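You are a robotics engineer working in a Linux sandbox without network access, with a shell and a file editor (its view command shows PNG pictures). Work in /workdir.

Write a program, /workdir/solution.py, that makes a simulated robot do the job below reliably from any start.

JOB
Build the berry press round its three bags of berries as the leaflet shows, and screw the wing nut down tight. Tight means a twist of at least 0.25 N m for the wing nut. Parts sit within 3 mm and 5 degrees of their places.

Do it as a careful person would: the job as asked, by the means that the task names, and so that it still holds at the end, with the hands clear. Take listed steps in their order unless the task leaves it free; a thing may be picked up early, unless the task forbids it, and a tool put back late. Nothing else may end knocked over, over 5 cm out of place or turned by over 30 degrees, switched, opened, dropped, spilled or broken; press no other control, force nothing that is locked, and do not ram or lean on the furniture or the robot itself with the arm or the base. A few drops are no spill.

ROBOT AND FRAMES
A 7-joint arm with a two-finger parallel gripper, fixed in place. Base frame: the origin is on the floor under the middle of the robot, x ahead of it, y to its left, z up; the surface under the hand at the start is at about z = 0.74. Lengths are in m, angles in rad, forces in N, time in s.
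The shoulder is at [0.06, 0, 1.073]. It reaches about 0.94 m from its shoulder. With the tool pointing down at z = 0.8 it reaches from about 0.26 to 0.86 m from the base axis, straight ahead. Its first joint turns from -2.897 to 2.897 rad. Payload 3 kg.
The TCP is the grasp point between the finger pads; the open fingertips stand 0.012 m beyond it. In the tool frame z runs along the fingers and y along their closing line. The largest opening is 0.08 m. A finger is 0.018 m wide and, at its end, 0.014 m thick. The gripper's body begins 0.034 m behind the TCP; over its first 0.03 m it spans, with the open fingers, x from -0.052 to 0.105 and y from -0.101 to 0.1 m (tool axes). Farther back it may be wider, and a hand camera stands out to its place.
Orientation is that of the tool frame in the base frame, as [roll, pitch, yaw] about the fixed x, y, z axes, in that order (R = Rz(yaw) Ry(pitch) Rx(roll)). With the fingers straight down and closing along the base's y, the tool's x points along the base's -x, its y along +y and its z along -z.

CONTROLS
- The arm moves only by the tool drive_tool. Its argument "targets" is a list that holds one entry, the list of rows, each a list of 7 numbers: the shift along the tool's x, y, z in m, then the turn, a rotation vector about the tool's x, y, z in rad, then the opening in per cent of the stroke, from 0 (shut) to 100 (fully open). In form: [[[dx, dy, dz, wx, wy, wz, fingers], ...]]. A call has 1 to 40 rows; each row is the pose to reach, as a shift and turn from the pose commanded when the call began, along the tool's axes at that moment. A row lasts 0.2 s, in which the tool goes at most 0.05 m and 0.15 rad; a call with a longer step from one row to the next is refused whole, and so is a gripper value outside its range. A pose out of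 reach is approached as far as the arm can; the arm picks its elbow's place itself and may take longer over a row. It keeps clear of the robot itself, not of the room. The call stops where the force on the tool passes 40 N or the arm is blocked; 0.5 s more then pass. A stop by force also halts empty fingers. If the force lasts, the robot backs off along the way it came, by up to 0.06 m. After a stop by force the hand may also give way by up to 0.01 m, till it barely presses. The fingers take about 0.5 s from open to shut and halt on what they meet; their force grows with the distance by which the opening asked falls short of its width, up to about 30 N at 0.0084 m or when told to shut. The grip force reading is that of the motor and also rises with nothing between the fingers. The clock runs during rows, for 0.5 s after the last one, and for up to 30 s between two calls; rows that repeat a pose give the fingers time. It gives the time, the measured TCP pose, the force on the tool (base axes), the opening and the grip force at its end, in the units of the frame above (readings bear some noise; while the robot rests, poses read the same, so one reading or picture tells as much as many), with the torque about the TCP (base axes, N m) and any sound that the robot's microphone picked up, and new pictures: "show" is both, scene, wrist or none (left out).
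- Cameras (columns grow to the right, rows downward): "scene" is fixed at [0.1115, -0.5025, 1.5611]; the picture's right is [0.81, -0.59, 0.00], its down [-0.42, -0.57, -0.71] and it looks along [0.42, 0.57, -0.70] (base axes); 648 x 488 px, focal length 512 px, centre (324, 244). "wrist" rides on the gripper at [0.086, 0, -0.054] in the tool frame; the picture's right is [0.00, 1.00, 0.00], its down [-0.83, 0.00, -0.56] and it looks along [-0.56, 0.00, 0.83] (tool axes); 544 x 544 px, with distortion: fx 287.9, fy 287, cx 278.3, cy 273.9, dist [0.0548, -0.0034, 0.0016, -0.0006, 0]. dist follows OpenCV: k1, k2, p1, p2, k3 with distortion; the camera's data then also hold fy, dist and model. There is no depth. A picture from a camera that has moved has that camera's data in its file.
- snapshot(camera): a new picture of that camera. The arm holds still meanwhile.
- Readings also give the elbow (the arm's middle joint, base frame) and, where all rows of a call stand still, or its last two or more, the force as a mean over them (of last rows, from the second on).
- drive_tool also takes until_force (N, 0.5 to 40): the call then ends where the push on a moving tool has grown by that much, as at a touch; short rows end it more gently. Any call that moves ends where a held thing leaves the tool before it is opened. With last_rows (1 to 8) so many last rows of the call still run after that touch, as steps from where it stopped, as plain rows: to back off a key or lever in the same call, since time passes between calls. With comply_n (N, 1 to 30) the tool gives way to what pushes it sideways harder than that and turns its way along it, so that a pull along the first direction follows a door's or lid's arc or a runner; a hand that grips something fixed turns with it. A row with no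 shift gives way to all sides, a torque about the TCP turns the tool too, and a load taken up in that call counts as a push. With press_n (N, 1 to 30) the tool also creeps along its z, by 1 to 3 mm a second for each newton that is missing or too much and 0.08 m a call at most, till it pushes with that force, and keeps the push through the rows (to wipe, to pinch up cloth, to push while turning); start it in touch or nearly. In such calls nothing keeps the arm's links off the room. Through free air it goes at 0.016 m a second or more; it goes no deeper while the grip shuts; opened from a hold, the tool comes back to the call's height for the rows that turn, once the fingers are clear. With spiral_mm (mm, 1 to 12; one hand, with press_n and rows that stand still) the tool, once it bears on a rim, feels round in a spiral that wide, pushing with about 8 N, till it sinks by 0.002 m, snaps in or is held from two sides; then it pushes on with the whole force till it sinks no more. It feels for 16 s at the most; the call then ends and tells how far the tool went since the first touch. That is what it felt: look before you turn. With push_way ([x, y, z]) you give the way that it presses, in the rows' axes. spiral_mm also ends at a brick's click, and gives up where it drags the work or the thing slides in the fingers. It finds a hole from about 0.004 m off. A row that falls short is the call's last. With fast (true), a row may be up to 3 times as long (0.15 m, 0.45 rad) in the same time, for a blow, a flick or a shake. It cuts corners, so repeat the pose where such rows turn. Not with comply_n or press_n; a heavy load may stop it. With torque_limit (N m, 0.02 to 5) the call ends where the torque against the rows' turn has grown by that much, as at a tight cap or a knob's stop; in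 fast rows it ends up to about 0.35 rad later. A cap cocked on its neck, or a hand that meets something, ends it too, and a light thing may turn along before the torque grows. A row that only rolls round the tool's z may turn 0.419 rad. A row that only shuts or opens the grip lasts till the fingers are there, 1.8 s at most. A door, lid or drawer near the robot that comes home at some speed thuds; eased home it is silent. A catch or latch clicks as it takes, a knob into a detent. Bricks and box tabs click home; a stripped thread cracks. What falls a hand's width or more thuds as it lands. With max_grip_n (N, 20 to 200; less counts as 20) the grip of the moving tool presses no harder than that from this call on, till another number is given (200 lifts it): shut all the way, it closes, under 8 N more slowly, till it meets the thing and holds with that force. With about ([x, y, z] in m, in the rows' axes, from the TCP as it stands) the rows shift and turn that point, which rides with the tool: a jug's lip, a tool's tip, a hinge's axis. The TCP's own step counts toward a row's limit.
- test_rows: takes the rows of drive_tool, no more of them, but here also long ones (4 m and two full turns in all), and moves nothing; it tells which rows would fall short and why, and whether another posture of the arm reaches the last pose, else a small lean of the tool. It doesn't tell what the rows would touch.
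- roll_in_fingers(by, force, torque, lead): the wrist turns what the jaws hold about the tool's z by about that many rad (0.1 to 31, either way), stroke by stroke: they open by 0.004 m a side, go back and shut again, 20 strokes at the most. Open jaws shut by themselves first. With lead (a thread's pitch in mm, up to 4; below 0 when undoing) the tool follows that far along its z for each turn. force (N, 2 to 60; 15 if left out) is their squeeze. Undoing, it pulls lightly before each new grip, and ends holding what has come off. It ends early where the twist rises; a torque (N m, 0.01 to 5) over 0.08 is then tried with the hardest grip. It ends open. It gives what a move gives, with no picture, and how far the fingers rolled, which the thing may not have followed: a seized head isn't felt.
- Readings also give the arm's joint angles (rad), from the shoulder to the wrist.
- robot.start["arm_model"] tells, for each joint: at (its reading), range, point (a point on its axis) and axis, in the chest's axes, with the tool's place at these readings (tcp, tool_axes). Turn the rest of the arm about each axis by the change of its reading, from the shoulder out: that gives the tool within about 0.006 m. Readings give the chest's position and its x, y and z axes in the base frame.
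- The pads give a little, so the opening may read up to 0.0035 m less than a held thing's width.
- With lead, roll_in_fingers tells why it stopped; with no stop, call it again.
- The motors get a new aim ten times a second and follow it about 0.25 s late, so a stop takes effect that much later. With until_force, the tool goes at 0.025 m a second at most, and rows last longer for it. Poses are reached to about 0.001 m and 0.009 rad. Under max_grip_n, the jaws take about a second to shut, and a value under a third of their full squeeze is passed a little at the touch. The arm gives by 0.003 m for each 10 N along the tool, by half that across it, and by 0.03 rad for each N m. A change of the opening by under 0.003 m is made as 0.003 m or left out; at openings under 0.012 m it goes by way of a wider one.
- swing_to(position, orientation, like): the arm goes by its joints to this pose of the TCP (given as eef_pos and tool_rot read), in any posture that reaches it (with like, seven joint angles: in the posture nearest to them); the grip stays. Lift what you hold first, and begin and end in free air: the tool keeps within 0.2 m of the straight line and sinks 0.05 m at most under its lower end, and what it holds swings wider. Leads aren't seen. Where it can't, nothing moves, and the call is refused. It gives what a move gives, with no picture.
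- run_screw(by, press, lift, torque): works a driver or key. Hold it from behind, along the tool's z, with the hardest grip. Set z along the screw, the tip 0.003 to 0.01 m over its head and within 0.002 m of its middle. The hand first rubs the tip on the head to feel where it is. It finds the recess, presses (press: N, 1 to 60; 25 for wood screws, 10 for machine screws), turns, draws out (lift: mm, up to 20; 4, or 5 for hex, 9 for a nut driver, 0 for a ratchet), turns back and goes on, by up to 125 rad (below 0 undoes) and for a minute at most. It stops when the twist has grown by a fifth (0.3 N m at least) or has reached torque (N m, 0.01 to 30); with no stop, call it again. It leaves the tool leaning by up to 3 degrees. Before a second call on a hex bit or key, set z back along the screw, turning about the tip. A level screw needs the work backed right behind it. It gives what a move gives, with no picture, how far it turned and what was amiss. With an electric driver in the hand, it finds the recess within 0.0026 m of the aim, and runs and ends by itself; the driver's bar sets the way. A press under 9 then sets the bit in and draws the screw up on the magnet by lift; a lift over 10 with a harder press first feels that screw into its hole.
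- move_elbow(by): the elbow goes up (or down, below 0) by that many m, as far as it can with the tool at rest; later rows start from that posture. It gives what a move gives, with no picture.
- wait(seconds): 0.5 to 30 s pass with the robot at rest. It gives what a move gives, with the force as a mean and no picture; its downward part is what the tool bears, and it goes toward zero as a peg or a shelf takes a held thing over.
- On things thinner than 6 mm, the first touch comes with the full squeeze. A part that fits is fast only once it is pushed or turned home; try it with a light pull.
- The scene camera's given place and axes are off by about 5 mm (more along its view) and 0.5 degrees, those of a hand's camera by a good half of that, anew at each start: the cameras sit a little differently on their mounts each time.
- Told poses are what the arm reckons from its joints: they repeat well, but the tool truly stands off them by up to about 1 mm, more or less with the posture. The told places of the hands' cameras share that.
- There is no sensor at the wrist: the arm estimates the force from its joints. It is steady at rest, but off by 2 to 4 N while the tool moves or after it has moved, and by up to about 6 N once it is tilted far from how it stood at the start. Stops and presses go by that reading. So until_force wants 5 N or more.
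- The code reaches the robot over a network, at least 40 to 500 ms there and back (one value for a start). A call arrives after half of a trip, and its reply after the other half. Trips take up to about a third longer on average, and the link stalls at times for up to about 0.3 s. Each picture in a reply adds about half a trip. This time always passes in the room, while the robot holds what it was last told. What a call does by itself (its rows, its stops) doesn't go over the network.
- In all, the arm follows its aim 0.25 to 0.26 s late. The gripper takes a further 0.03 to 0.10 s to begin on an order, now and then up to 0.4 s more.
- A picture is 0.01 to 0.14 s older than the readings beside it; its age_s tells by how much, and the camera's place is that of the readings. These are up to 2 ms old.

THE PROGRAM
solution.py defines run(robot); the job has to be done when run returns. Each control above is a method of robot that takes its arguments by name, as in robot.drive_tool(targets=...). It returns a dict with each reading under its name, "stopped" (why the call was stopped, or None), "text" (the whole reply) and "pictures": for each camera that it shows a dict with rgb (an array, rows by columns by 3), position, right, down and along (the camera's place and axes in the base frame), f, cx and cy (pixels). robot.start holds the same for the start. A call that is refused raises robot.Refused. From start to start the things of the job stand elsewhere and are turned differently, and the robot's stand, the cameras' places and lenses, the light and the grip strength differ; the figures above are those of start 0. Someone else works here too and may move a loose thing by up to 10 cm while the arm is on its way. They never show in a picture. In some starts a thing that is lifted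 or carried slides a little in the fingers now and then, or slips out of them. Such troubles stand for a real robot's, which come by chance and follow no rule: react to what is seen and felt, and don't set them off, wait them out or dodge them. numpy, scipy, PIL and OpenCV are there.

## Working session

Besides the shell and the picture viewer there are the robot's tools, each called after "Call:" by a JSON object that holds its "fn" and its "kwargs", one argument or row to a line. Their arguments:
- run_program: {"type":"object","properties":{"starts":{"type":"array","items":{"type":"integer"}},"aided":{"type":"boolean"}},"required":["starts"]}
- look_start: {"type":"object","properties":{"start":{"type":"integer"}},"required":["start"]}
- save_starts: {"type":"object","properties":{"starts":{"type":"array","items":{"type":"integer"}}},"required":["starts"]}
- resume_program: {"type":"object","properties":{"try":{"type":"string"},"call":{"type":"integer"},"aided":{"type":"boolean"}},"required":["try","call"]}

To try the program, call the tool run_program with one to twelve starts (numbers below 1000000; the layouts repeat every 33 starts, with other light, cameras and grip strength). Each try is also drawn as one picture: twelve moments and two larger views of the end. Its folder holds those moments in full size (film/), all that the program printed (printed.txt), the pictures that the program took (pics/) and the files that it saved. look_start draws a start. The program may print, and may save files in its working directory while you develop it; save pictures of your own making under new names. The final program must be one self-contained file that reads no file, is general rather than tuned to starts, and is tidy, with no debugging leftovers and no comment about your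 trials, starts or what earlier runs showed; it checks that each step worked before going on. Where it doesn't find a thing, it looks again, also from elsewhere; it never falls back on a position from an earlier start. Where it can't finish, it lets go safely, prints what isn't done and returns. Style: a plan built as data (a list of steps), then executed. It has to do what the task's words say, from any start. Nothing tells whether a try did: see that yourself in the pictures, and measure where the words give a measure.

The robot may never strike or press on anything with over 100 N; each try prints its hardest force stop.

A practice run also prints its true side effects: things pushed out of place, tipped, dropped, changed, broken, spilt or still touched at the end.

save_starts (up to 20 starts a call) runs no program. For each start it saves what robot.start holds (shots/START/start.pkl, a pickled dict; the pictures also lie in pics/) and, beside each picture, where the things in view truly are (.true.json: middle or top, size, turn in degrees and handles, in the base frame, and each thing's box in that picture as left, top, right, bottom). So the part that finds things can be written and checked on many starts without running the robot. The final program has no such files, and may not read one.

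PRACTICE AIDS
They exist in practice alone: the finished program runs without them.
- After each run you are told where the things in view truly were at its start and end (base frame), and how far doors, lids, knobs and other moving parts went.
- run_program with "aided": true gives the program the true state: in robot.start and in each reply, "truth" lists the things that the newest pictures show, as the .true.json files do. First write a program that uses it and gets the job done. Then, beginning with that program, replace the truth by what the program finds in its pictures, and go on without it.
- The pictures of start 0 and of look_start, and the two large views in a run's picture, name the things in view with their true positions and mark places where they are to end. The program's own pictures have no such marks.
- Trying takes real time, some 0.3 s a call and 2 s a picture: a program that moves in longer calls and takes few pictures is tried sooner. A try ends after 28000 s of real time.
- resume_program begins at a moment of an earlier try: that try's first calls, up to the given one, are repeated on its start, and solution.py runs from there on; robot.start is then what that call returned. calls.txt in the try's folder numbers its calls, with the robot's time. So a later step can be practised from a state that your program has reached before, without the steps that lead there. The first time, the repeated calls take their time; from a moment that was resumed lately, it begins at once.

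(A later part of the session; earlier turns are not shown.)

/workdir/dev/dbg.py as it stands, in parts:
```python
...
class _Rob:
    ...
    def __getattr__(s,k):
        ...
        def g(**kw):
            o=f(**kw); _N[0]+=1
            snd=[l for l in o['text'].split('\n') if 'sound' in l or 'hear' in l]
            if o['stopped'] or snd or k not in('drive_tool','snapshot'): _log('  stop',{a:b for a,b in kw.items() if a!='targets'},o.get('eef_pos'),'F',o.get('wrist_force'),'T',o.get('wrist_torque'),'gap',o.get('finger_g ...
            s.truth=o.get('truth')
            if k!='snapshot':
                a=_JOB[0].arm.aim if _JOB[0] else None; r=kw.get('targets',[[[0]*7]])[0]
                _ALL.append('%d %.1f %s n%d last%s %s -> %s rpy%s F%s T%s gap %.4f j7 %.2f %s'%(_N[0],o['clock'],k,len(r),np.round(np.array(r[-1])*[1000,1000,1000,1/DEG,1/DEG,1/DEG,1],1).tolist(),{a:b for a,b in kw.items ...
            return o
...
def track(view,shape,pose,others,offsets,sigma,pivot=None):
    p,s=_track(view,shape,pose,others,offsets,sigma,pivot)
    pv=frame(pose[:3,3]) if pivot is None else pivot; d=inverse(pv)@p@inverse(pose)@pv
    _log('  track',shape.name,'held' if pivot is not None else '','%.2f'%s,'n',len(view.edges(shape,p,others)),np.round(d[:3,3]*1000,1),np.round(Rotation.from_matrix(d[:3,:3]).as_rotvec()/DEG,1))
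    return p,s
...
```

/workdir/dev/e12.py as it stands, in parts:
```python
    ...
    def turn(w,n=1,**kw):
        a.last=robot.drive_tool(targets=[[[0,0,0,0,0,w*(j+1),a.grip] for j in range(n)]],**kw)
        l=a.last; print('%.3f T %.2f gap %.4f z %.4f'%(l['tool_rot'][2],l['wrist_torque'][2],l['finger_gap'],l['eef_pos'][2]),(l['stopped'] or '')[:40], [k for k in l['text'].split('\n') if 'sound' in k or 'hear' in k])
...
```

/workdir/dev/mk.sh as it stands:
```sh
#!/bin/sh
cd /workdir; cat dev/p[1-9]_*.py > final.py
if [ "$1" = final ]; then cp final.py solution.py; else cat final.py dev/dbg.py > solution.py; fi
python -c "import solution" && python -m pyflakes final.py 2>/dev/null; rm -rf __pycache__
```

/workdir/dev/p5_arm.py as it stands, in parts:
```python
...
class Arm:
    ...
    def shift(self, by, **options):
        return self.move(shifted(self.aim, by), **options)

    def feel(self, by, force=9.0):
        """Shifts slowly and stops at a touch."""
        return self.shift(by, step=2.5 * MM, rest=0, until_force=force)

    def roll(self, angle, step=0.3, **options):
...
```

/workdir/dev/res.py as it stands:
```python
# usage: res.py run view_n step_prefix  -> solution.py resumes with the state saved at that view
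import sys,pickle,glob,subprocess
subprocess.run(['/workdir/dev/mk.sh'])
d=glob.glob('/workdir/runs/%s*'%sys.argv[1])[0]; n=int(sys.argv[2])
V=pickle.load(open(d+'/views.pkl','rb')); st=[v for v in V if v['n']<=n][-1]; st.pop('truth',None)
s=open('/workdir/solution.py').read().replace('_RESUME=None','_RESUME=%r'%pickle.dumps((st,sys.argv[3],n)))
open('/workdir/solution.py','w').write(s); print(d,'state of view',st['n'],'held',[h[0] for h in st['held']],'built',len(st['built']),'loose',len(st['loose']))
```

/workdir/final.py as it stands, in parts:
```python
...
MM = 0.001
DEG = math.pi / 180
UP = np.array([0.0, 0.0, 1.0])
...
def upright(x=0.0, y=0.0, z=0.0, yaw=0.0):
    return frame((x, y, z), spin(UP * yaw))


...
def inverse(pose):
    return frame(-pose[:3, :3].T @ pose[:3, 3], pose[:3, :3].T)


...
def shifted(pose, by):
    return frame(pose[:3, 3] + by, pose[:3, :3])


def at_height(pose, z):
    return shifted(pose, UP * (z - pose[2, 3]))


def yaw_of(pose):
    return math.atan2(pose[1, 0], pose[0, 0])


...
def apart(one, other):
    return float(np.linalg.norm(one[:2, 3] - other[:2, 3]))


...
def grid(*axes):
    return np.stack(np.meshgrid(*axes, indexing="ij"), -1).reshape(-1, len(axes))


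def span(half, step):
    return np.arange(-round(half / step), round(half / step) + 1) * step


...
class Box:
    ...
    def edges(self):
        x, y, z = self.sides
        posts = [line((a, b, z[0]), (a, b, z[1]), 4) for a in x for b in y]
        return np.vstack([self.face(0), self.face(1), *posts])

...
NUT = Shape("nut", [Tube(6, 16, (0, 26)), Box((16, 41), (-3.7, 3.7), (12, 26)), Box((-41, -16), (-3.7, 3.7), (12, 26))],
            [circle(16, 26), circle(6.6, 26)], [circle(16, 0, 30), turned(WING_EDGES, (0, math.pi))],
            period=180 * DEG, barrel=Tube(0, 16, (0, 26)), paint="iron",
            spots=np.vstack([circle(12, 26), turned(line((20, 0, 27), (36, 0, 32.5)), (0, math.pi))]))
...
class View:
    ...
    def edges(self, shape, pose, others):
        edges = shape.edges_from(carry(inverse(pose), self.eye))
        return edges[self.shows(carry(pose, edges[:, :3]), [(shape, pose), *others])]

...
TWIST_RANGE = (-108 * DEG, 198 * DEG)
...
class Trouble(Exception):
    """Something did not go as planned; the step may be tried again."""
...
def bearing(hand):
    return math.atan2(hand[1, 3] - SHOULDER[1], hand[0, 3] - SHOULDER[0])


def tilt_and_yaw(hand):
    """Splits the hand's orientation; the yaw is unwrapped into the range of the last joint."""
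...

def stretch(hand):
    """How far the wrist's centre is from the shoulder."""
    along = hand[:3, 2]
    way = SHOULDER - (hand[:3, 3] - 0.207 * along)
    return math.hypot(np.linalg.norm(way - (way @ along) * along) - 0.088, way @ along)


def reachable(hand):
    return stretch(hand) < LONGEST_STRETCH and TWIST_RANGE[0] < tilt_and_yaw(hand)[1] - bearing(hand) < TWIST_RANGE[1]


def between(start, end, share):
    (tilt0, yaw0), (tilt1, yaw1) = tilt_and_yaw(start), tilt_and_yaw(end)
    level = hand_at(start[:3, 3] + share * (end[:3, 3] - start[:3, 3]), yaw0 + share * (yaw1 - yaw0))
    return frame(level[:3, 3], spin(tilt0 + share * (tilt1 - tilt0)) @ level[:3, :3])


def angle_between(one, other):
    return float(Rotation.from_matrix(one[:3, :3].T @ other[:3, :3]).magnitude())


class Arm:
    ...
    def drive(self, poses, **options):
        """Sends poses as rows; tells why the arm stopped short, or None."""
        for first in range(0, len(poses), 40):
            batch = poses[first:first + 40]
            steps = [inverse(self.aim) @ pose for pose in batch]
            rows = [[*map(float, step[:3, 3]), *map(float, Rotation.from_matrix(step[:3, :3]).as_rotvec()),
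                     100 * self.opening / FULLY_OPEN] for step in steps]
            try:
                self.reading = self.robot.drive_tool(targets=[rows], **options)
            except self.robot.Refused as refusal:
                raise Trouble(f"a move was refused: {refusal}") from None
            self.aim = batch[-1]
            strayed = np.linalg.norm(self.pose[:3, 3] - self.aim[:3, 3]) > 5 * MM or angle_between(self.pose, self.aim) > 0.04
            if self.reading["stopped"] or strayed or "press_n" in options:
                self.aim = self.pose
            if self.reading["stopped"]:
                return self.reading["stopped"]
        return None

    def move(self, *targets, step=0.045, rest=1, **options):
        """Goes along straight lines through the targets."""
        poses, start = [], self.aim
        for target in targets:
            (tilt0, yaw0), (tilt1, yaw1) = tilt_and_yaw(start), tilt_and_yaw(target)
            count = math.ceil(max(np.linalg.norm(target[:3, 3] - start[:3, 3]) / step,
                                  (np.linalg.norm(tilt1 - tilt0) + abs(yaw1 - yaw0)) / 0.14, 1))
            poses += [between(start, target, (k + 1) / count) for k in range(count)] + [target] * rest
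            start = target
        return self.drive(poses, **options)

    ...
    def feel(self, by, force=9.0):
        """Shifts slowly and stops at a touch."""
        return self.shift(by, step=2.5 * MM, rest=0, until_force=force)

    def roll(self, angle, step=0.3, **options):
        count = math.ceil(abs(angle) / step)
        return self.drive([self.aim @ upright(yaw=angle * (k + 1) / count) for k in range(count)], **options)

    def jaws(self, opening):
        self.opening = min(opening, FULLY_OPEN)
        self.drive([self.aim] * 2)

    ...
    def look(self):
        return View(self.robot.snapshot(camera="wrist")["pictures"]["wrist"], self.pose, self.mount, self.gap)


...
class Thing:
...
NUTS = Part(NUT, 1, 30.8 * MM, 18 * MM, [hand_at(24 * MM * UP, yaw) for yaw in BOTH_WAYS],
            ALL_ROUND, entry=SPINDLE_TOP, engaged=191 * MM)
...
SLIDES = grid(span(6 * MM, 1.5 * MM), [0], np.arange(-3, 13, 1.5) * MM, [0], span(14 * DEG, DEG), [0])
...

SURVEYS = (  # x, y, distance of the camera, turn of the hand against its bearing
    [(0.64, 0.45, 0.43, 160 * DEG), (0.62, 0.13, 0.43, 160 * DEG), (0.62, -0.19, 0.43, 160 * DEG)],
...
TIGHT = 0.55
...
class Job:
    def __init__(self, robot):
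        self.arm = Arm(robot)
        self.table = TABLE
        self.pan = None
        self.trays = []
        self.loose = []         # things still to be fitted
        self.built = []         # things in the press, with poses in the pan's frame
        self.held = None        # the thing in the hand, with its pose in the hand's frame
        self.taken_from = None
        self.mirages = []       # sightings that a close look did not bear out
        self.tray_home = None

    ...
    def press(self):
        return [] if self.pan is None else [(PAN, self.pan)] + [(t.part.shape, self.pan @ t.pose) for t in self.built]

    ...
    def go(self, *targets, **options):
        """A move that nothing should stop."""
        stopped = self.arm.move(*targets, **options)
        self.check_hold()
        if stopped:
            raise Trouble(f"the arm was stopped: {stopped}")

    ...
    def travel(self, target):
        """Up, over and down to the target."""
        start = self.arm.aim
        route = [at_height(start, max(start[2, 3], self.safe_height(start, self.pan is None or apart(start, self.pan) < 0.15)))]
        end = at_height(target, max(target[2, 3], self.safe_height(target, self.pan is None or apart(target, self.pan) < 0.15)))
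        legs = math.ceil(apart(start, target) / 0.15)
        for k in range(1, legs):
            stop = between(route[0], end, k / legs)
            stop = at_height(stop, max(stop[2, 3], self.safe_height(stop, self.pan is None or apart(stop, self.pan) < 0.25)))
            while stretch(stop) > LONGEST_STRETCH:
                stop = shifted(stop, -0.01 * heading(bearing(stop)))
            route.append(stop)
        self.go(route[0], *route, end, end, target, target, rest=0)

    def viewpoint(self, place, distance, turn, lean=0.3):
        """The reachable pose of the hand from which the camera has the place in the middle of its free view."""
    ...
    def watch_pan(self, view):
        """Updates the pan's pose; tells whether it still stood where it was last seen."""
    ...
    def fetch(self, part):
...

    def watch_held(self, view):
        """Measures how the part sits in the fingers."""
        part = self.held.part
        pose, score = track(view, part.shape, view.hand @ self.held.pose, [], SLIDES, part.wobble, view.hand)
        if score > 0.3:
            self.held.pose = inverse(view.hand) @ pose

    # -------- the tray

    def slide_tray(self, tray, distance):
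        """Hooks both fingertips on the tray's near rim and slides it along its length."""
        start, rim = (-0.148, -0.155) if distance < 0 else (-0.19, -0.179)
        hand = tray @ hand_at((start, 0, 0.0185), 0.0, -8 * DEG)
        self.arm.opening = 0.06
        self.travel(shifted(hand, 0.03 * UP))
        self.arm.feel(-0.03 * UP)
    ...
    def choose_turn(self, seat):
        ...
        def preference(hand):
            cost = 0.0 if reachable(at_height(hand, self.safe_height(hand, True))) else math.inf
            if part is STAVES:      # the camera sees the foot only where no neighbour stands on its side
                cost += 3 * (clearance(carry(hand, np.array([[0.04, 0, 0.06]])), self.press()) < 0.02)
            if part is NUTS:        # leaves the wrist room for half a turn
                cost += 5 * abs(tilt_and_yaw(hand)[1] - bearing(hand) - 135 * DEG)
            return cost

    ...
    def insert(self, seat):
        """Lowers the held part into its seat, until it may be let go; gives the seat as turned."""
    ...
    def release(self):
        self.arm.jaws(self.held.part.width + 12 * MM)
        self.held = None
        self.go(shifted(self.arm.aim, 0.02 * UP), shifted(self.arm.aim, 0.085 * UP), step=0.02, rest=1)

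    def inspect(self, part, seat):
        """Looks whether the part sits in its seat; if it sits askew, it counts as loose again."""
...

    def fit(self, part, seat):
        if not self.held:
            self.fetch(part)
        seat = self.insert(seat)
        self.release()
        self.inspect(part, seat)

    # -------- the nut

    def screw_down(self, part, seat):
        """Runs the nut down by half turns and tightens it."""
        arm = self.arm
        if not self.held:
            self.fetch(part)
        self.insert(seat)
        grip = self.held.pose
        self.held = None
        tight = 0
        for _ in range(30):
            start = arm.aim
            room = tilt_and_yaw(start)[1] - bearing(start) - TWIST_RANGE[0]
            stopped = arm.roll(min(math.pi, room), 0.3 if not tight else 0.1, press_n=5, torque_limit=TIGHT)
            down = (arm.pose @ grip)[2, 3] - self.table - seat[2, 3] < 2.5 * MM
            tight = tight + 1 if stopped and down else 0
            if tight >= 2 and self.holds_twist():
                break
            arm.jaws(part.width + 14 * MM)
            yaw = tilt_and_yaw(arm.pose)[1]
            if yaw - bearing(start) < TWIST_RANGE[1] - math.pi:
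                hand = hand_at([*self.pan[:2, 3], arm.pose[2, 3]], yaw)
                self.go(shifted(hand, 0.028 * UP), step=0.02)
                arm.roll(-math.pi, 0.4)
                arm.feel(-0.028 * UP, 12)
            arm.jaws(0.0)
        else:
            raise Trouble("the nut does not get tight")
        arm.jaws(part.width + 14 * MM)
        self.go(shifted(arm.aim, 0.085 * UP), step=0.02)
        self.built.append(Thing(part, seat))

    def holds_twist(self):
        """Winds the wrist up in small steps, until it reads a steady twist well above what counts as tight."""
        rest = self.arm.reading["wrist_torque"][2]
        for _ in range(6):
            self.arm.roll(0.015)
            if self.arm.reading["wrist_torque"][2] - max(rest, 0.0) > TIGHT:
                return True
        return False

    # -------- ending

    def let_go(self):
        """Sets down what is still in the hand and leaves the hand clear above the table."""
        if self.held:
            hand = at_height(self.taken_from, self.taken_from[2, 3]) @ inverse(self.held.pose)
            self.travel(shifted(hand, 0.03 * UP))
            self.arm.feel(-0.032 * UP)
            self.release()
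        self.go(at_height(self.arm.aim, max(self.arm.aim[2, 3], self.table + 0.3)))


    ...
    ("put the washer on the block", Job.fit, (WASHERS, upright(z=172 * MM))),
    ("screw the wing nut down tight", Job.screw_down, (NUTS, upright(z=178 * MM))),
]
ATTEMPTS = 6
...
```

View /workdir/tmp/m.png

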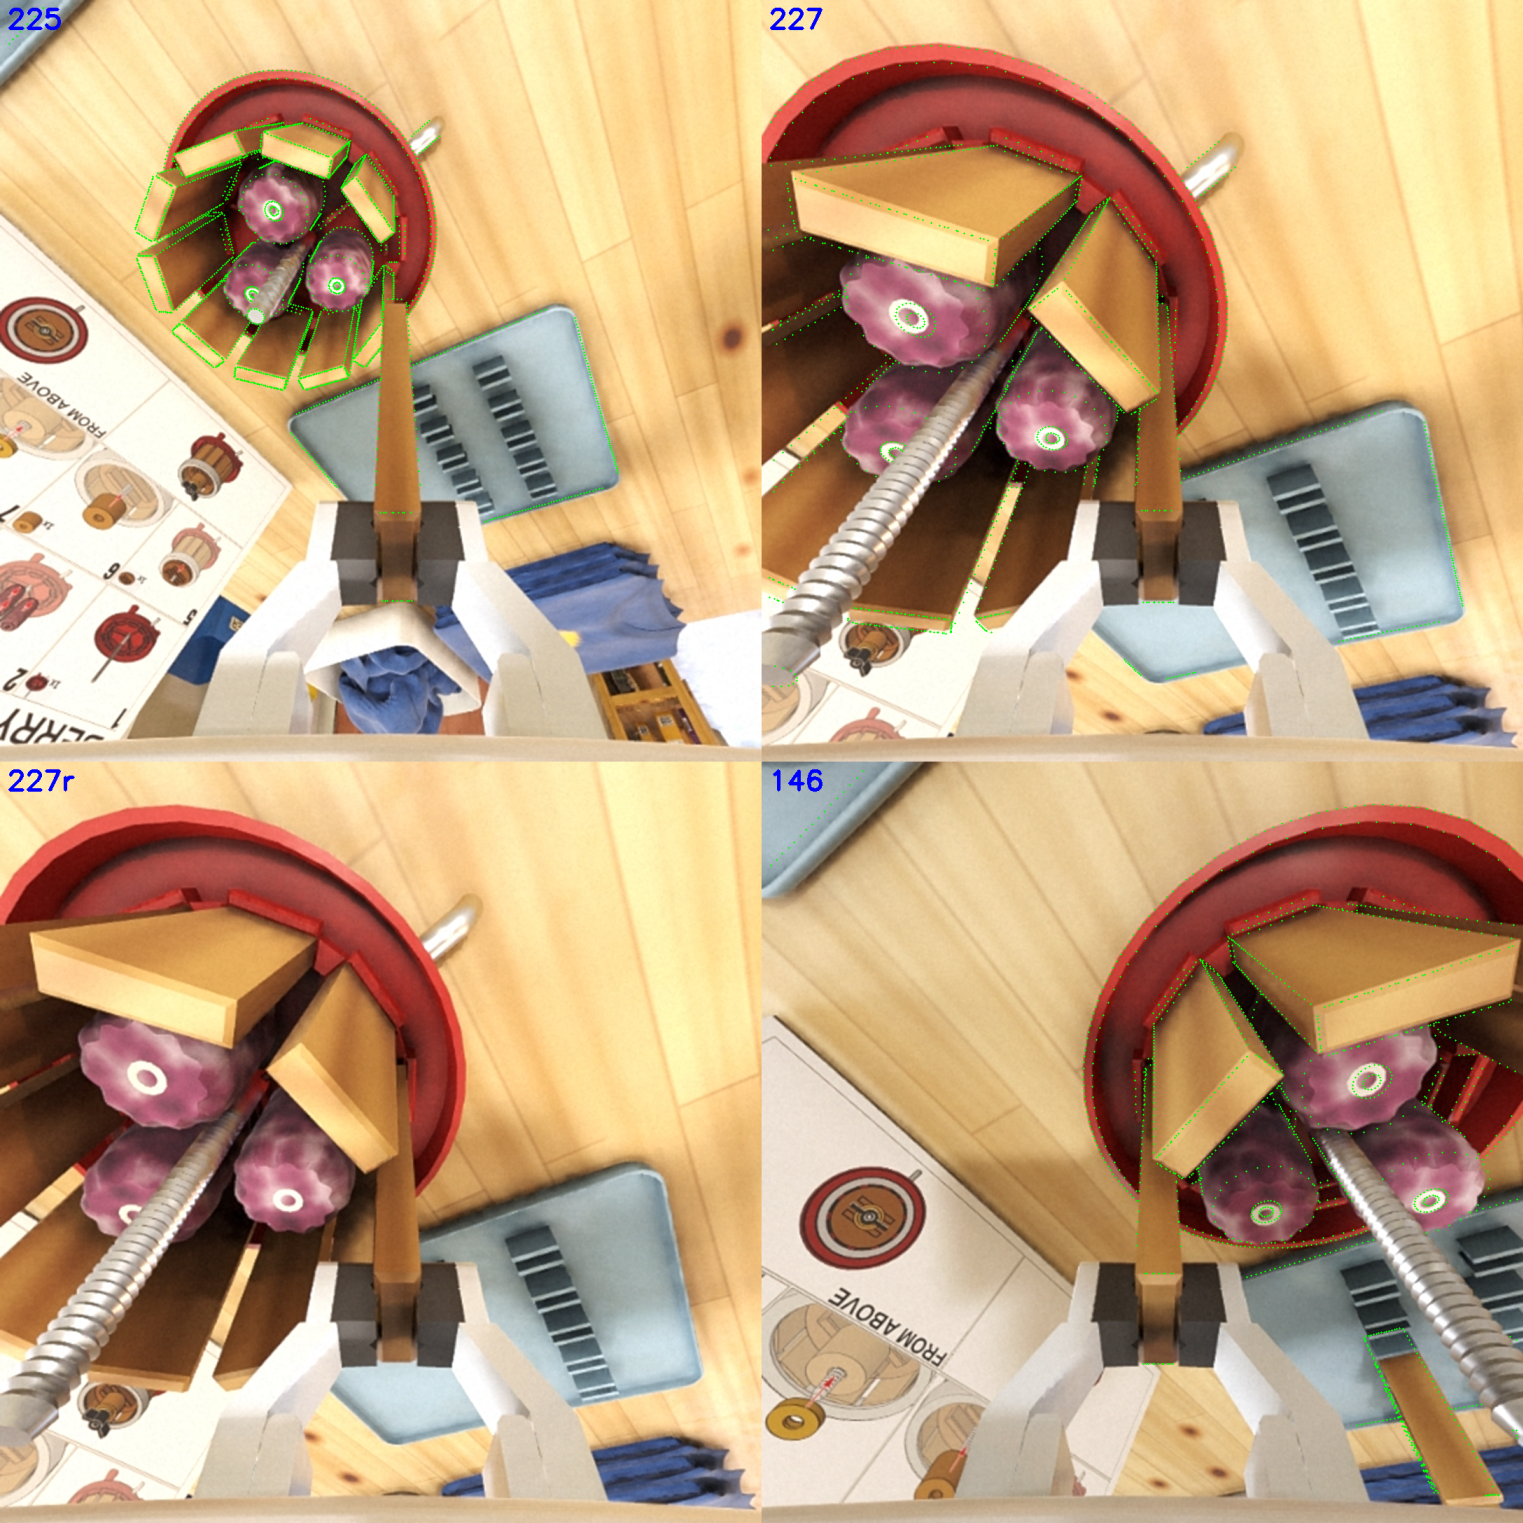

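```bash
cd /workdir && python - <<'E'
s=open('dev/p5_arm.py').read()
old=s[s.index("            self.aim = batch[-1]\n"):s.index("    def move(self")]
new='''            if self.reading["stopped"]:
                self.aim = self.pose
                return self.reading["stopped"]
            self.aim = at_height(batch[-1], self.pose[2, 3]) if "press_n" in options else batch[-1]
        return None

    def settle(self):
        """In free air the hand is where it was told to be: corrects the reckoning of that aim."""
        strayed = np.linalg.norm(self.pose[:3, 3] - self.aim[:3, 3]) > 2 * MM or angle_between(self.pose, self.aim) > 0.025
        self.aim = between(self.aim, self.pose, 1.0 if strayed else 0.25)

'''
s=s.replace(old,new)
s=s.replace('''def stretch(hand):''','''def twist(hand):
    """The turn of the hand against its bearing from the shoulder."""
    return tilt_and_yaw(hand)[1] - bearing(hand)


def stretch(hand):''')
s=s.replace("TWIST_RANGE[0] < tilt_and_yaw(hand)[1] - bearing(hand) < TWIST_RANGE[1]","TWIST_RANGE[0] < twist(hand) < TWIST_RANGE[1]")
s=s.replace("        count = math.ceil(abs(angle) / step)\n","        count = max(1, math.ceil(abs(angle) / step))\n")
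open('dev/p5_arm.py','w').write(s)

s=open('dev/p6_job.py').read()
s=s.replace('''        self.go(route[0], *route, end, end, target, target, rest=0)
''','''        self.go(route[0], *route, end, end, target, target, rest=0)
        self.arm.settle()
''')
old=s[s.index("    def watch_held"):s.index("    # -------- the tray")]
new='''    def watch_held(self, view):
        """Measures how the part sits in the fingers, unless the press hides some of it."""
        part, pose = self.held.part, view.hand @ self.held.pose
        if len(view.edges(part.shape, pose, self.press())) > 0.93 * len(view.edges(part.shape, pose, [])):
            pose, score = track(view, part.shape, pose, self.press(), SLIDES, part.wobble, view.hand)
            if score > 0.3:
                self.held.pose = inverse(view.hand) @ pose

'''
s=s.replace(old,new)
s=s.replace("abs(tilt_and_yaw(hand)[1] - bearing(hand) - 135 * DEG)","abs(twist(hand) - 135 * DEG)")
old=s[s.index("    # -------- the nut"):s.index("    # -------- ending")]
new='''    # -------- the nut

    def start_nut(self, part, seat):
        """Sets the nut on the spindle and gives it its first half turn."""
        if not self.held:
            self.fetch(part)
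        self.insert(seat)
        self.half_turn(0.2)
        seat = self.nut_in_hand()
        self.release()
        self.inspect(part, seat)

    def nut_in_hand(self):
        pose = inverse(self.pan) @ self.arm.pose @ self.held.pose
        return upright(z=pose[2, 3], yaw=yaw_of(pose))

    def half_turn(self, step):
        """Turns the held nut clockwise as far as the wrist goes; tells whether it met resistance."""
        return self.arm.roll(min(math.pi, twist(self.arm.aim) - TWIST_RANGE[0]), step, press_n=5, torque_limit=TIGHT)

    def watch_nut(self, nut):
        """Looks at the nut from above, the wrist wound back; gives the hand's pose for the next grip."""
        def grip():
            return max((self.pan @ nut.pose @ grip for grip in nut.part.grips), key=lambda hand: twist(hand) * reachable(hand))

        for _ in range(4):
            above = shifted(grip(), 0.03 * UP)
            if apart(above, self.arm.aim) < 0.01:
                self.arm.roll(twist(self.arm.aim) - twist(above), 0.4)
            else:
                self.travel(above)
            view = self.arm.look()
            if self.watch_pan(view):
                pose, score = track(view, NUT, self.pan @ nut.pose, self.press()[:-1], TURNS, (MM, MM, 3 * MM, 0.01, 0.01, 1.0))
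                if score > 0.35:
                    pose = inverse(self.pan) @ pose
                    nut.pose = upright(z=pose[2, 3], yaw=yaw_of(pose))
                    return grip()
        raise Trouble("the nut is not to be seen on the spindle")

    def screw_down(self, seat_height):
        """Runs the nut down by half turns, with a look before each new grip, and tightens it."""
        arm, nut, tight = self.arm, self.built[-1], False
        for _ in range(24):
            hand = self.watch_nut(nut)
            down = nut.pose[2, 3] < seat_height + 2.2 * MM
            if tight and down:
                return
            arm.settle()
            self.go(shifted(hand, 0.03 * UP))
            arm.feel(-0.03 * UP, 12)
            if arm.pose[2, 3] < hand[2, 3] + 3 * MM:
                arm.jaws(0.0)
            if abs(arm.gap - nut.part.width) < 3.5 * MM:
                self.held = Thing(nut.part, inverse(hand) @ self.pan @ nut.pose)
                stopped = self.half_turn(0.15 if down else 0.3)
                tight = stopped and down and self.holds_twist()
                if stopped and not down:
                    arm.roll(max(-math.pi, twist(arm.aim) - TWIST_RANGE[1]), 0.2, torque_limit=2 * TIGHT)
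                nut.pose, self.held = self.nut_in_hand(), None
            arm.jaws(nut.part.width + 14 * MM)
            self.go(at_height(arm.aim, hand[2, 3] + 0.03), step=0.02)
        raise Trouble("the nut does not get tight")

    def holds_twist(self):
        """Winds on in small steps until the fingers bear on the wings with well over the twist asked."""
        for _ in range(45):
            if twist(self.arm.aim) < TWIST_RANGE[0] or self.arm.roll(0.022):
                break
            if self.arm.reading["wrist_torque"][2] > TIGHT + 0.1:
                return True
        return False

'''
s=s.replace(old,new)
s=s.replace('''    ("screw the wing nut down tight", Job.screw_down, (NUTS, upright(z=178 * MM))),
''','''    ("start the wing nut on the spindle", Job.start_nut, (NUTS, upright(z=178 * MM))),
    ("screw the wing nut down tight", Job.screw_down, (178 * MM,)),
''')
s=s.replace('''SURVEYS = (''','''TURNS = grid([0], [0], span(3 * MM, 1.5 * MM), [0], [0], span(60 * DEG, 3 * DEG))

SURVEYS = (''').replace("[0])\n\nTURNS","[0])\nTURNS")
s=s.replace("at_height(self.taken_from, self.taken_from[2, 3])","self.taken_from")
open('dev/p6_job.py','w').write(s)
s=open('dev/dbg.py').read()
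s=s.replace("(o['stopped'] or '')[:110]","(o['stopped'] or '')[:220].replace('the force on the tool changed by as much as was asked','touch')")
open('dev/dbg.py','w').write(s)
E
python dev/res.py 018 332 'start the wing'; grep -n "^TURNS" -B2 -A3 final.py
```

```text
/workdir/runs/018_start0 state of view 332 held ['nut'] built 17 loose 0
658-NUDGES = grid(span(6 * MM, MM), span(6 * MM, MM), [0], [0], [0], span(3 * DEG, DEG))
659-PERCHES = grid(span(4 * MM, 2 * MM), span(4 * MM, 2 * MM), np.arange(0, 25, 2) * MM, span(0.06, 0.03), span(0.06, 0.03), [0])
660:TURNS = grid([0], [0], span(3 * MM, 1.5 * MM), [0], [0], span(60 * DEG, 3 * DEG))
661-
662-SURVEYS = (  # x, y, distance of the camera, turn of the hand against its bearing
663-    [(0.64, 0.45, 0.43, 160 * DEG), (0.62, 0.13, 0.43, 160 * DEG), (0.62, -0.19, 0.43, 160 * DEG)],
```

Call:
{"fn": "resume_program", "kwargs": {
  "try": "018_start0",
  "call": 332
}}

```text
start 0: the program ran to its end; ended at 792 s after 155 calls; force stops 0; side effects: none; picture: runs/020_start0/film.png
truly, at the start (base frame, m): berry press pan middle [0.601, 0.091, 0.837], turned -85.0 degrees; muslin berry bag middle [0.737, 0.487, 0.783], turned -95.0 degrees; muslin berry bag middle [0.729, 0.397, 0.783], turned -95.0 degrees; muslin berry bag middle [0.722, 0.307, 0.783], turned -95.0 degrees; press stave middle [0.558, 0.511, 0.801], turned -95.0 degrees; press stave middle [0.554, 0.461, 0.801], turned -95.0 degrees; press stave middle [0.55, 0.411, 0.801], turned -95.0 degrees; press stave middle [0.546, 0.361, 0.801], turned -95.0 degrees; press stave middle [0.542, 0.312, 0.801], turned -95.0 degrees; press stave middle [0.643, 0.504, 0.801], turned -95.0 degrees; press stave middle [0.639, 0.454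, 0.801], turned -95.0 degrees; press stave middle [0.635, 0.404, 0.801], turned -95.0 degrees; press stave middle [0.631, 0.355, 0.801], turned -95.0 degrees; press stave middle [0.627, 0.305, 0.801], turned -95.0 degrees; basket hoop middle [0.694, -0.197, 0.754], turned -91.0 degrees; pressing board middle [0.534, -0.179, 0.758], turned -91.0 degrees
truly, at the end (base frame, m): berry press pan middle [0.601, 0.091, 0.837], turned -85.0 degrees; muslin berry bag middle [0.603, 0.06, 0.815], turned 0.0 degrees; press stave middle [0.632, 0.16, 0.833], turned -103.0 degrees; press stave middle [0.686, 0.098, 0.833], turned -175.0 degrees; press stave middle [0.6, 0.024, 0.833], turned -104.0 degrees; press stave middle [0.564, 0.046, 0.833], turned -139.0 degrees; press stave middle [0.547, 0.086, 0.833], turned -175.0 degrees; press stave middle [0.558, 0.127, 0.834], turned -31.0 degrees; press stave middle [0.589, 0.156, 0.833], turned -67.0 degrees; press stave middle [0.669, 0.137, 0.833], turned -139.0 degrees; press stave middle [0.676, 0.056, 0.833], turned -31.0 degrees; press stave middle [0.643, 0.028, 0.833], turned 113.0 degrees; basket hoop middle [0.616, 0.092, 0.884], turned -87.0 degrees; pressing board middle [0.616, 0.092, 0.868], turned -85.0 degrees; pressing block middle [0.616, 0.093, 0.897], turned -86.0 degrees; thrust washer middle [0.616, 0.092, 0.915], turned -98.0 degrees
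[487 792s] !! The press is built and the wing nut is tight.
cpu 3
```

```bash
cd /workdir; cut -c1-300 runs/020_start0/log.txt | grep -v "track pan"; cut -c1-200 runs/020_start0/all.txt | sed 's/drive_tool//; s/, /,/g; s/last\[[^]]*\]//' | tail -52
```

```text
[333 0s]   stop {'seconds': 0.5} [0.6172, 0.0908, 0.9661] F [-0.1, 0.5, -2.7] T [-0.22, -0.03, 0.08] gap 0.0304  
[334 575s] STEP start the wing nut on the spindle
[336 577s]   track nut held 0.66 n 118 [ 0.1  0.  -0.1] [ 0.   0.1 -0.1]
[338 579s]   track nut held 0.66 n 118 [ 0.2  0.  -0.1] [-0.2  0.   0. ]
[341 582s]   stop {'until_force': 9.0} [0.6169, 0.0913, 0.9527] F [1.0, -0.1, -1.6] T [-0.02, 0.17, 0.02] gap 0.0304 stopped in row 10: touch; the commanded pose now lies on the row's line, as far along as the tool got 
[341 585s]   in (0.4 -0.2 10.3 y-0.1 t0.1) F [1.0, -0.1, -1.6]
[345 592s]   track nut  0.84 n 145 [ 0.1 -0.3 -1.6] [-0.1  0.2 -1.1]
[345 592s] STEP screw the wing nut down tight
[347 595s]   track nut  0.78 n 146 [-0.   0.5 -1.3] [ 0.2 -0.4 -1.1]
[355 609s]   track nut  0.71 n 145 [ 0.3 -0.2  1.2] [ 0.1 -0.3  0.2]
[363 622s]   track nut  0.72 n 145 [ 0.3 -0.3  0.7] [ 0.2 -0.2 -0.2]
[371 635s]   track nut  0.72 n 145 [ 0.3 -0.  -0.3] [ 0.1 -0.4  0.4]
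[379 649s]   track nut  0.74 n 145 [ 0.4  0.3 -0.2] [ 0.1 -0.4  0.3]
[387 662s]   track nut  0.72 n 145 [ 0.5  0.2 -1.2] [-0.  -0.4  0.3]
[395 676s]   track nut  0.73 n 145 [ 0.4  0.  -0. ] [ 0.1 -0.3 -0. ]
[403 689s]   track nut  0.72 n 145 [ 0.3  0.1 -0. ] [-0.  -0.3  0.3]
[411 703s]   track nut  0.74 n 145 [ 0.3  0.2 -0.2] [-0.  -0.4 -0.2]
[419 716s]   track nut  0.72 n 145 [0.3 0.1 1. ] [-0.1 -0.2  0. ]
[427 732s]   track nut  0.75 n 145 [ 0.2  0.  -0.2] [ 0.1 -0.3 -0.1]
[435 747s]   track nut  0.75 n 145 [ 0.1 -0.   1.5] [0.1 0.1 0.4]
[439 753s]   stop {'press_n': 5, 'torque_limit': 0.55} [0.6172, 0.0908, 0.9414] F [1.7, -1.0, -0.9] T [-0.07, -0.15, 0.19] gap 0.0304 stopped in row 5: the torque grew by the amount asked; the commanded pose is now the measured one 
[482 788s] twist True [-0.13, -0.15, 0.84]
[486 791s]   track nut  0.71 n 131 [-0.2 -0.4  0.9] [ 0.1  0.4 48.1]
[486 791s] STEP let go
[487 792s] !! The press is built and the wing nut is tight.
434 747.0  n8  {} -> [617.7,91.9,970.3] rpy[0.2,0.0,140.2] F[0.8,-0.8,-3.1] T[0.0,0.1,-0.09] gap 0.0444 j7 -2.29 
436 748.2  n2  {} -> [616.9,91.3,972.5] rpy[0.2,0.1,140.3] F[0.6,0.0,-1.9] T[-0.08,0.08,-0.23] gap 0.0444 j7 -2.29 
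437 751.4  n13  {'until_force': 12} -> [617.0,91.2,941.7] rpy[0.2,0.1,140.3] F[2.2,1.5,-0.9] T[-0.31,0.21,-0.03] gap 0.0444 j7 -2.29 
438 752.6  n2  {} -> [617.1,91.3,941.9] rpy[0.2,0.1,140.3] F[2.9,1.7,-0.9] T[-0.16,0.08,0.06] gap 0.0304 j7 -2.29 
439 754.1  n21  {'press_n': 5,'torque_limit': 0.55} -> [617.2,90.8,941.4] rpy[0.0,0.0,114.0] F[1.7,-1.0,-0.9] T[-0.07,-0.15,0.19] gap 0.030
440 754.9  n1  {} -> [617.2,90.8,941.4] rpy[-0.0,0.0,113.5] F[2.7,0.1,-1.0] T[-0.14,0.11,0.65] gap 0.0304 j7 -1.83 
441 755.6  n1  {} -> [617.1,90.9,941.4] rpy[-0.0,0.0,112.2] F[-0.1,-1.0,0.5] T[0.07,0.27,0.47] gap 0.0304 j7 -1.81 
442 756.4  n1  {} -> [617.1,90.9,941.5] rpy[-0.0,0.0,110.9] F[1.3,-0.7,-0.8] T[0.07,0.38,0.39] gap 0.0308 j7 -1.78 
443 757.2  n1  {} -> [617.1,90.9,941.5] rpy[0.1,0.0,109.6] F[2.2,0.3,-1.0] T[-0.12,0.33,0.58] gap 0.0308 j7 -1.76 
444 758.0  n1  {} -> [617.0,91.0,941.5] rpy[0.0,0.0,108.5] F[-0.5,0.1,0.2] T[-0.05,-0.03,0.62] gap 0.0311 j7 -1.74 
445 758.8  n1  {} -> [617.0,91.1,941.5] rpy[0.1,0.1,107.0] F[1.0,1.3,0.4] T[-0.1,-0.23,0.38] gap 0.0311 j7 -1.72 
446 759.6  n1  {} -> [617.0,91.1,941.5] rpy[0.1,0.1,105.8] F[1.3,2.0,0.1] T[-0.15,-0.05,0.38] gap 0.0311 j7 -1.70 
447 760.4  n1  {} -> [616.9,91.2,941.5] rpy[0.1,0.1,104.2] F[0.4,0.8,-0.1] T[-0.2,-0.16,0.29] gap 0.0315 j7 -1.67 
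448 761.1  n1  {} -> [616.9,91.3,941.5] rpy[0.0,0.1,103.2] F[-1.0,1.1,0.3] T[-0.2,0.0,0.43] gap 0.0315 j7 -1.65 
449 761.9  n1  {} -> [616.9,91.4,941.5] rpy[0.1,0.1,101.9] F[1.1,1.1,-1.9] T[-0.24,-0.24,0.33] gap 0.0315 j7 -1.63 
450 762.7  n1  {} -> [616.9,91.5,941.6] rpy[0.1,0.1,100.6] F[0.1,0.3,-0.5] T[-0.03,-0.33,0.37] gap 0.0318 j7 -1.61 
451 763.5  n1  {} -> [616.8,91.6,941.6] rpy[0.1,0.1,99.2] F[2.0,0.5,-0.2] T[-0.13,0.26,0.16] gap 0.0318 j7 -1.58 
452 764.3  n1  {} -> [616.9,91.4,941.6] rpy[-0.0,0.1,97.9] F[-2.1,0.7,-0.3] T[-0.09,-0.15,0.1] gap 0.0318 j7 -1.56 
453 765.1  n1  {} -> [616.9,91.3,941.6] rpy[0.1,0.1,96.7] F[1.1,0.5,-1.2] T[-0.04,-0.18,0.13] gap 0.0318 j7 -1.54 
454 765.9  n1  {} -> [616.9,91.3,941.6] rpy[0.1,0.1,95.4] F[-0.3,-0.5,0.1] T[0.02,-0.09,0.12] gap 0.0318 j7 -1.52 
455 766.7  n1  {} -> [616.9,91.3,941.7] rpy[0.1,0.1,94.1] F[1.4,0.6,-0.2] T[-0.18,0.1,0.03] gap 0.0318 j7 -1.50 
456 767.5  n1  {} -> [616.9,91.3,941.7] rpy[0.1,0.1,92.7] F[1.4,0.9,-0.5] T[-0.15,0.35,0.03] gap 0.0318 j7 -1.47 
457 768.2  n1  {} -> [616.9,91.3,941.7] rpy[0.1,0.1,91.3] F[-1.2,0.9,0.6] T[-0.12,0.13,0.09] gap 0.0318 j7 -1.45 
458 769.0  n1  {} -> [616.9,91.3,941.7] rpy[0.1,0.1,90.0] F[1.7,-0.2,-1.5] T[0.11,-0.01,0.0] gap 0.0318 j7 -1.43 
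459 769.8  n1  {} -> [616.8,91.3,941.7] rpy[0.1,0.1,88.8] F[1.8,0.1,0.5] T[-0.01,-0.01,0.01] gap 0.0315 j7 -1.41 
460 770.6  n1  {} -> [616.8,91.4,941.7] rpy[0.1,0.1,87.7] F[0.1,0.1,-1.2] T[-0.08,-0.02,-0.09] gap 0.0315 j7 -1.39 
461 771.4  n1  {} -> [616.8,91.4,941.8] rpy[0.1,0.1,86.2] F[0.7,-0.2,-1.2] T[0.03,-0.25,-0.09] gap 0.0315 j7 -1.36 
462 772.1  n1  {} -> [616.8,91.4,941.8] rpy[0.1,0.1,85.1] F[1.7,0.8,-1.2] T[-0.04,-0.1,-0.13] gap 0.0311 j7 -1.34 
463 772.9  n1  {} -> [616.9,91.6,941.8] rpy[0.1,0.1,83.7] F[1.7,1.3,-1.5] T[-0.19,-0.15,-0.19] gap 0.0311 j7 -1.32 
464 773.7  n1  {} -> [616.9,91.6,941.8] rpy[0.1,0.1,82.5] F[-1.7,-1.4,0.4] T[0.04,-0.1,-0.19] gap 0.0311 j7 -1.30 
465 774.5  n1  {} -> [616.8,91.4,941.8] rpy[0.1,0.1,81.0] F[2.2,-0.5,-1.8] T[-0.11,0.19,-0.17] gap 0.0308 j7 -1.27 
466 775.3  n1  {} -> [616.9,91.6,941.8] rpy[0.1,0.1,79.8] F[-0.6,0.5,-0.2] T[-0.23,0.17,-0.22] gap 0.0308 j7 -1.25 
467 776.1  n1  {} -> [616.9,91.6,941.8] rpy[0.1,0.1,78.6] F[-0.8,1.0,0.8] T[-0.26,0.18,-0.17] gap 0.0304 j7 -1.23 
468 776.9  n1  {} -> [616.9,91.6,941.8] rpy[0.1,0.1,77.4] F[-0.2,0.0,0.1] T[-0.08,-0.47,-0.2] gap 0.0304 j7 -1.21 
469 777.6  n1  {} -> [616.9,91.6,941.8] rpy[0.1,0.1,76.9] F[-3.3,0.4,0.7] T[-0.03,-0.03,0.3] gap 0.0304 j7 -1.20 
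470 778.4  n1  {} -> [616.9,91.6,941.8] rpy[0.1,0.1,75.6] F[2.1,-0.8,1.4] T[-0.06,0.1,0.4] gap 0.0304 j7 -1.18 
471 779.2  n1  {} -> [616.9,91.6,941.7] rpy[0.1,0.1,74.2] F[2.2,-0.6,1.4] T[-0.01,0.28,0.4] gap 0.0304 j7 -1.16 
472 780.0  n1  {} -> [616.9,91.7,941.7] rpy[0.1,0.1,73.1] F[2.1,-1.1,-0.7] T[0.04,-0.04,0.43] gap 0.0308 j7 -1.14 
473 780.8  n1  {} -> [616.9,91.7,941.7] rpy[0.1,0.0,71.8] F[1.0,-1.1,0.2] T[0.17,0.06,0.43] gap 0.0308 j7 -1.11 
474 781.6  n1  {} -> [616.9,91.7,941.7] rpy[0.1,0.0,70.4] F[0.1,-0.9,0.2] T[-0.08,-0.32,0.28] gap 0.0311 j7 -1.09 
475 782.3  n1  {} -> [616.9,91.7,941.7] rpy[0.1,0.0,69.0] F[0.5,0.4,-0.3] T[-0.17,-0.18,0.23] gap 0.0311 j7 -1.06 
476 783.1  n1  {} -> [616.9,91.7,941.7] rpy[0.1,0.0,68.0] F[-1.2,0.9,0.0] T[-0.19,-0.21,0.29] gap 0.0311 j7 -1.05 
477 783.9  n1  {} -> [616.8,91.7,941.6] rpy[0.1,0.0,66.5] F[0.8,1.0,0.2] T[0.0,0.13,0.15] gap 0.0315 j7 -1.02 
478 784.7  n1  {} -> [616.7,91.6,941.6] rpy[0.1,-0.1,65.4] F[0.7,0.4,-1.8] T[-0.32,-0.17,0.15] gap 0.0315 j7 -1.00 
479 785.5  n1  {} -> [616.7,91.5,941.6] rpy[0.1,-0.1,64.2] F[0.9,0.1,-2.5] T[-0.09,-0.07,0.43] gap 0.0315 j7 -0.98 
480 786.2  n1  {} -> [616.7,91.5,941.6] rpy[0.1,-0.1,63.4] F[2.0,0.1,-2.5] T[-0.32,-0.05,0.56] gap 0.0315 j7 -0.96 
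481 787.0  n1  {} -> [616.7,91.5,941.6] rpy[0.1,-0.1,62.4] F[2.2,-0.3,-2.3] T[-0.35,-0.24,0.61] gap 0.0315 j7 -0.95 
482 787.9  n1  {} -> [616.7,91.5,941.6] rpy[0.1,-0.1,61.2] F[0.0,-0.2,-2.6] T[-0.13,-0.15,0.84] gap 0.0315 j7 -0.93 
483 789.0  n2  {} -> [616.7,91.5,941.6] rpy[0.1,-0.1,59.7] F[1.7,1.2,-1.4] T[-0.2,0.03,-0.11] gap 0.0444 j7 -0.90 
484 790.2  n3  {} -> [617.3,91.6,972.6] rpy[0.1,-0.1,59.7] F[0.8,-1.1,0.2] T[-0.04,0.0,-0.17] gap 0.0444 j7 -0.90 
485 791.0  n1  {} -> [617.3,91.7,972.6] rpy[0.1,-0.1,61.1] F[0.9,-2.7,0.8] T[0.28,0.09,-0.2] gap 0.0444 j7 -0.92 
487 792.4  n3  {} -> [616.6,91.2,1040.8] rpy[0.1,-0.1,61.0] F[1.0,0.1,-1.6] T[-0.03,0.2,-0.01] gap 0.0444 j7 -0.91 
```

```bash
cd /workdir && python - <<'E'
s=open('dev/p5_arm.py').read()
s=s.replace('''        return self.shift(by, step=2.5 * MM, rest=0, until_force=force)
''','''        start = self.aim
        if self.shift(by, step=2.5 * MM, rest=0, until_force=force):
            self.aim = shifted(start, by * ((self.pose[:3, 3] - start[:3, 3]) @ by) / (by @ by))
''')
open('dev/p5_arm.py','w').write(s)
E
dev/mk.sh
```

```text
(no output)
```

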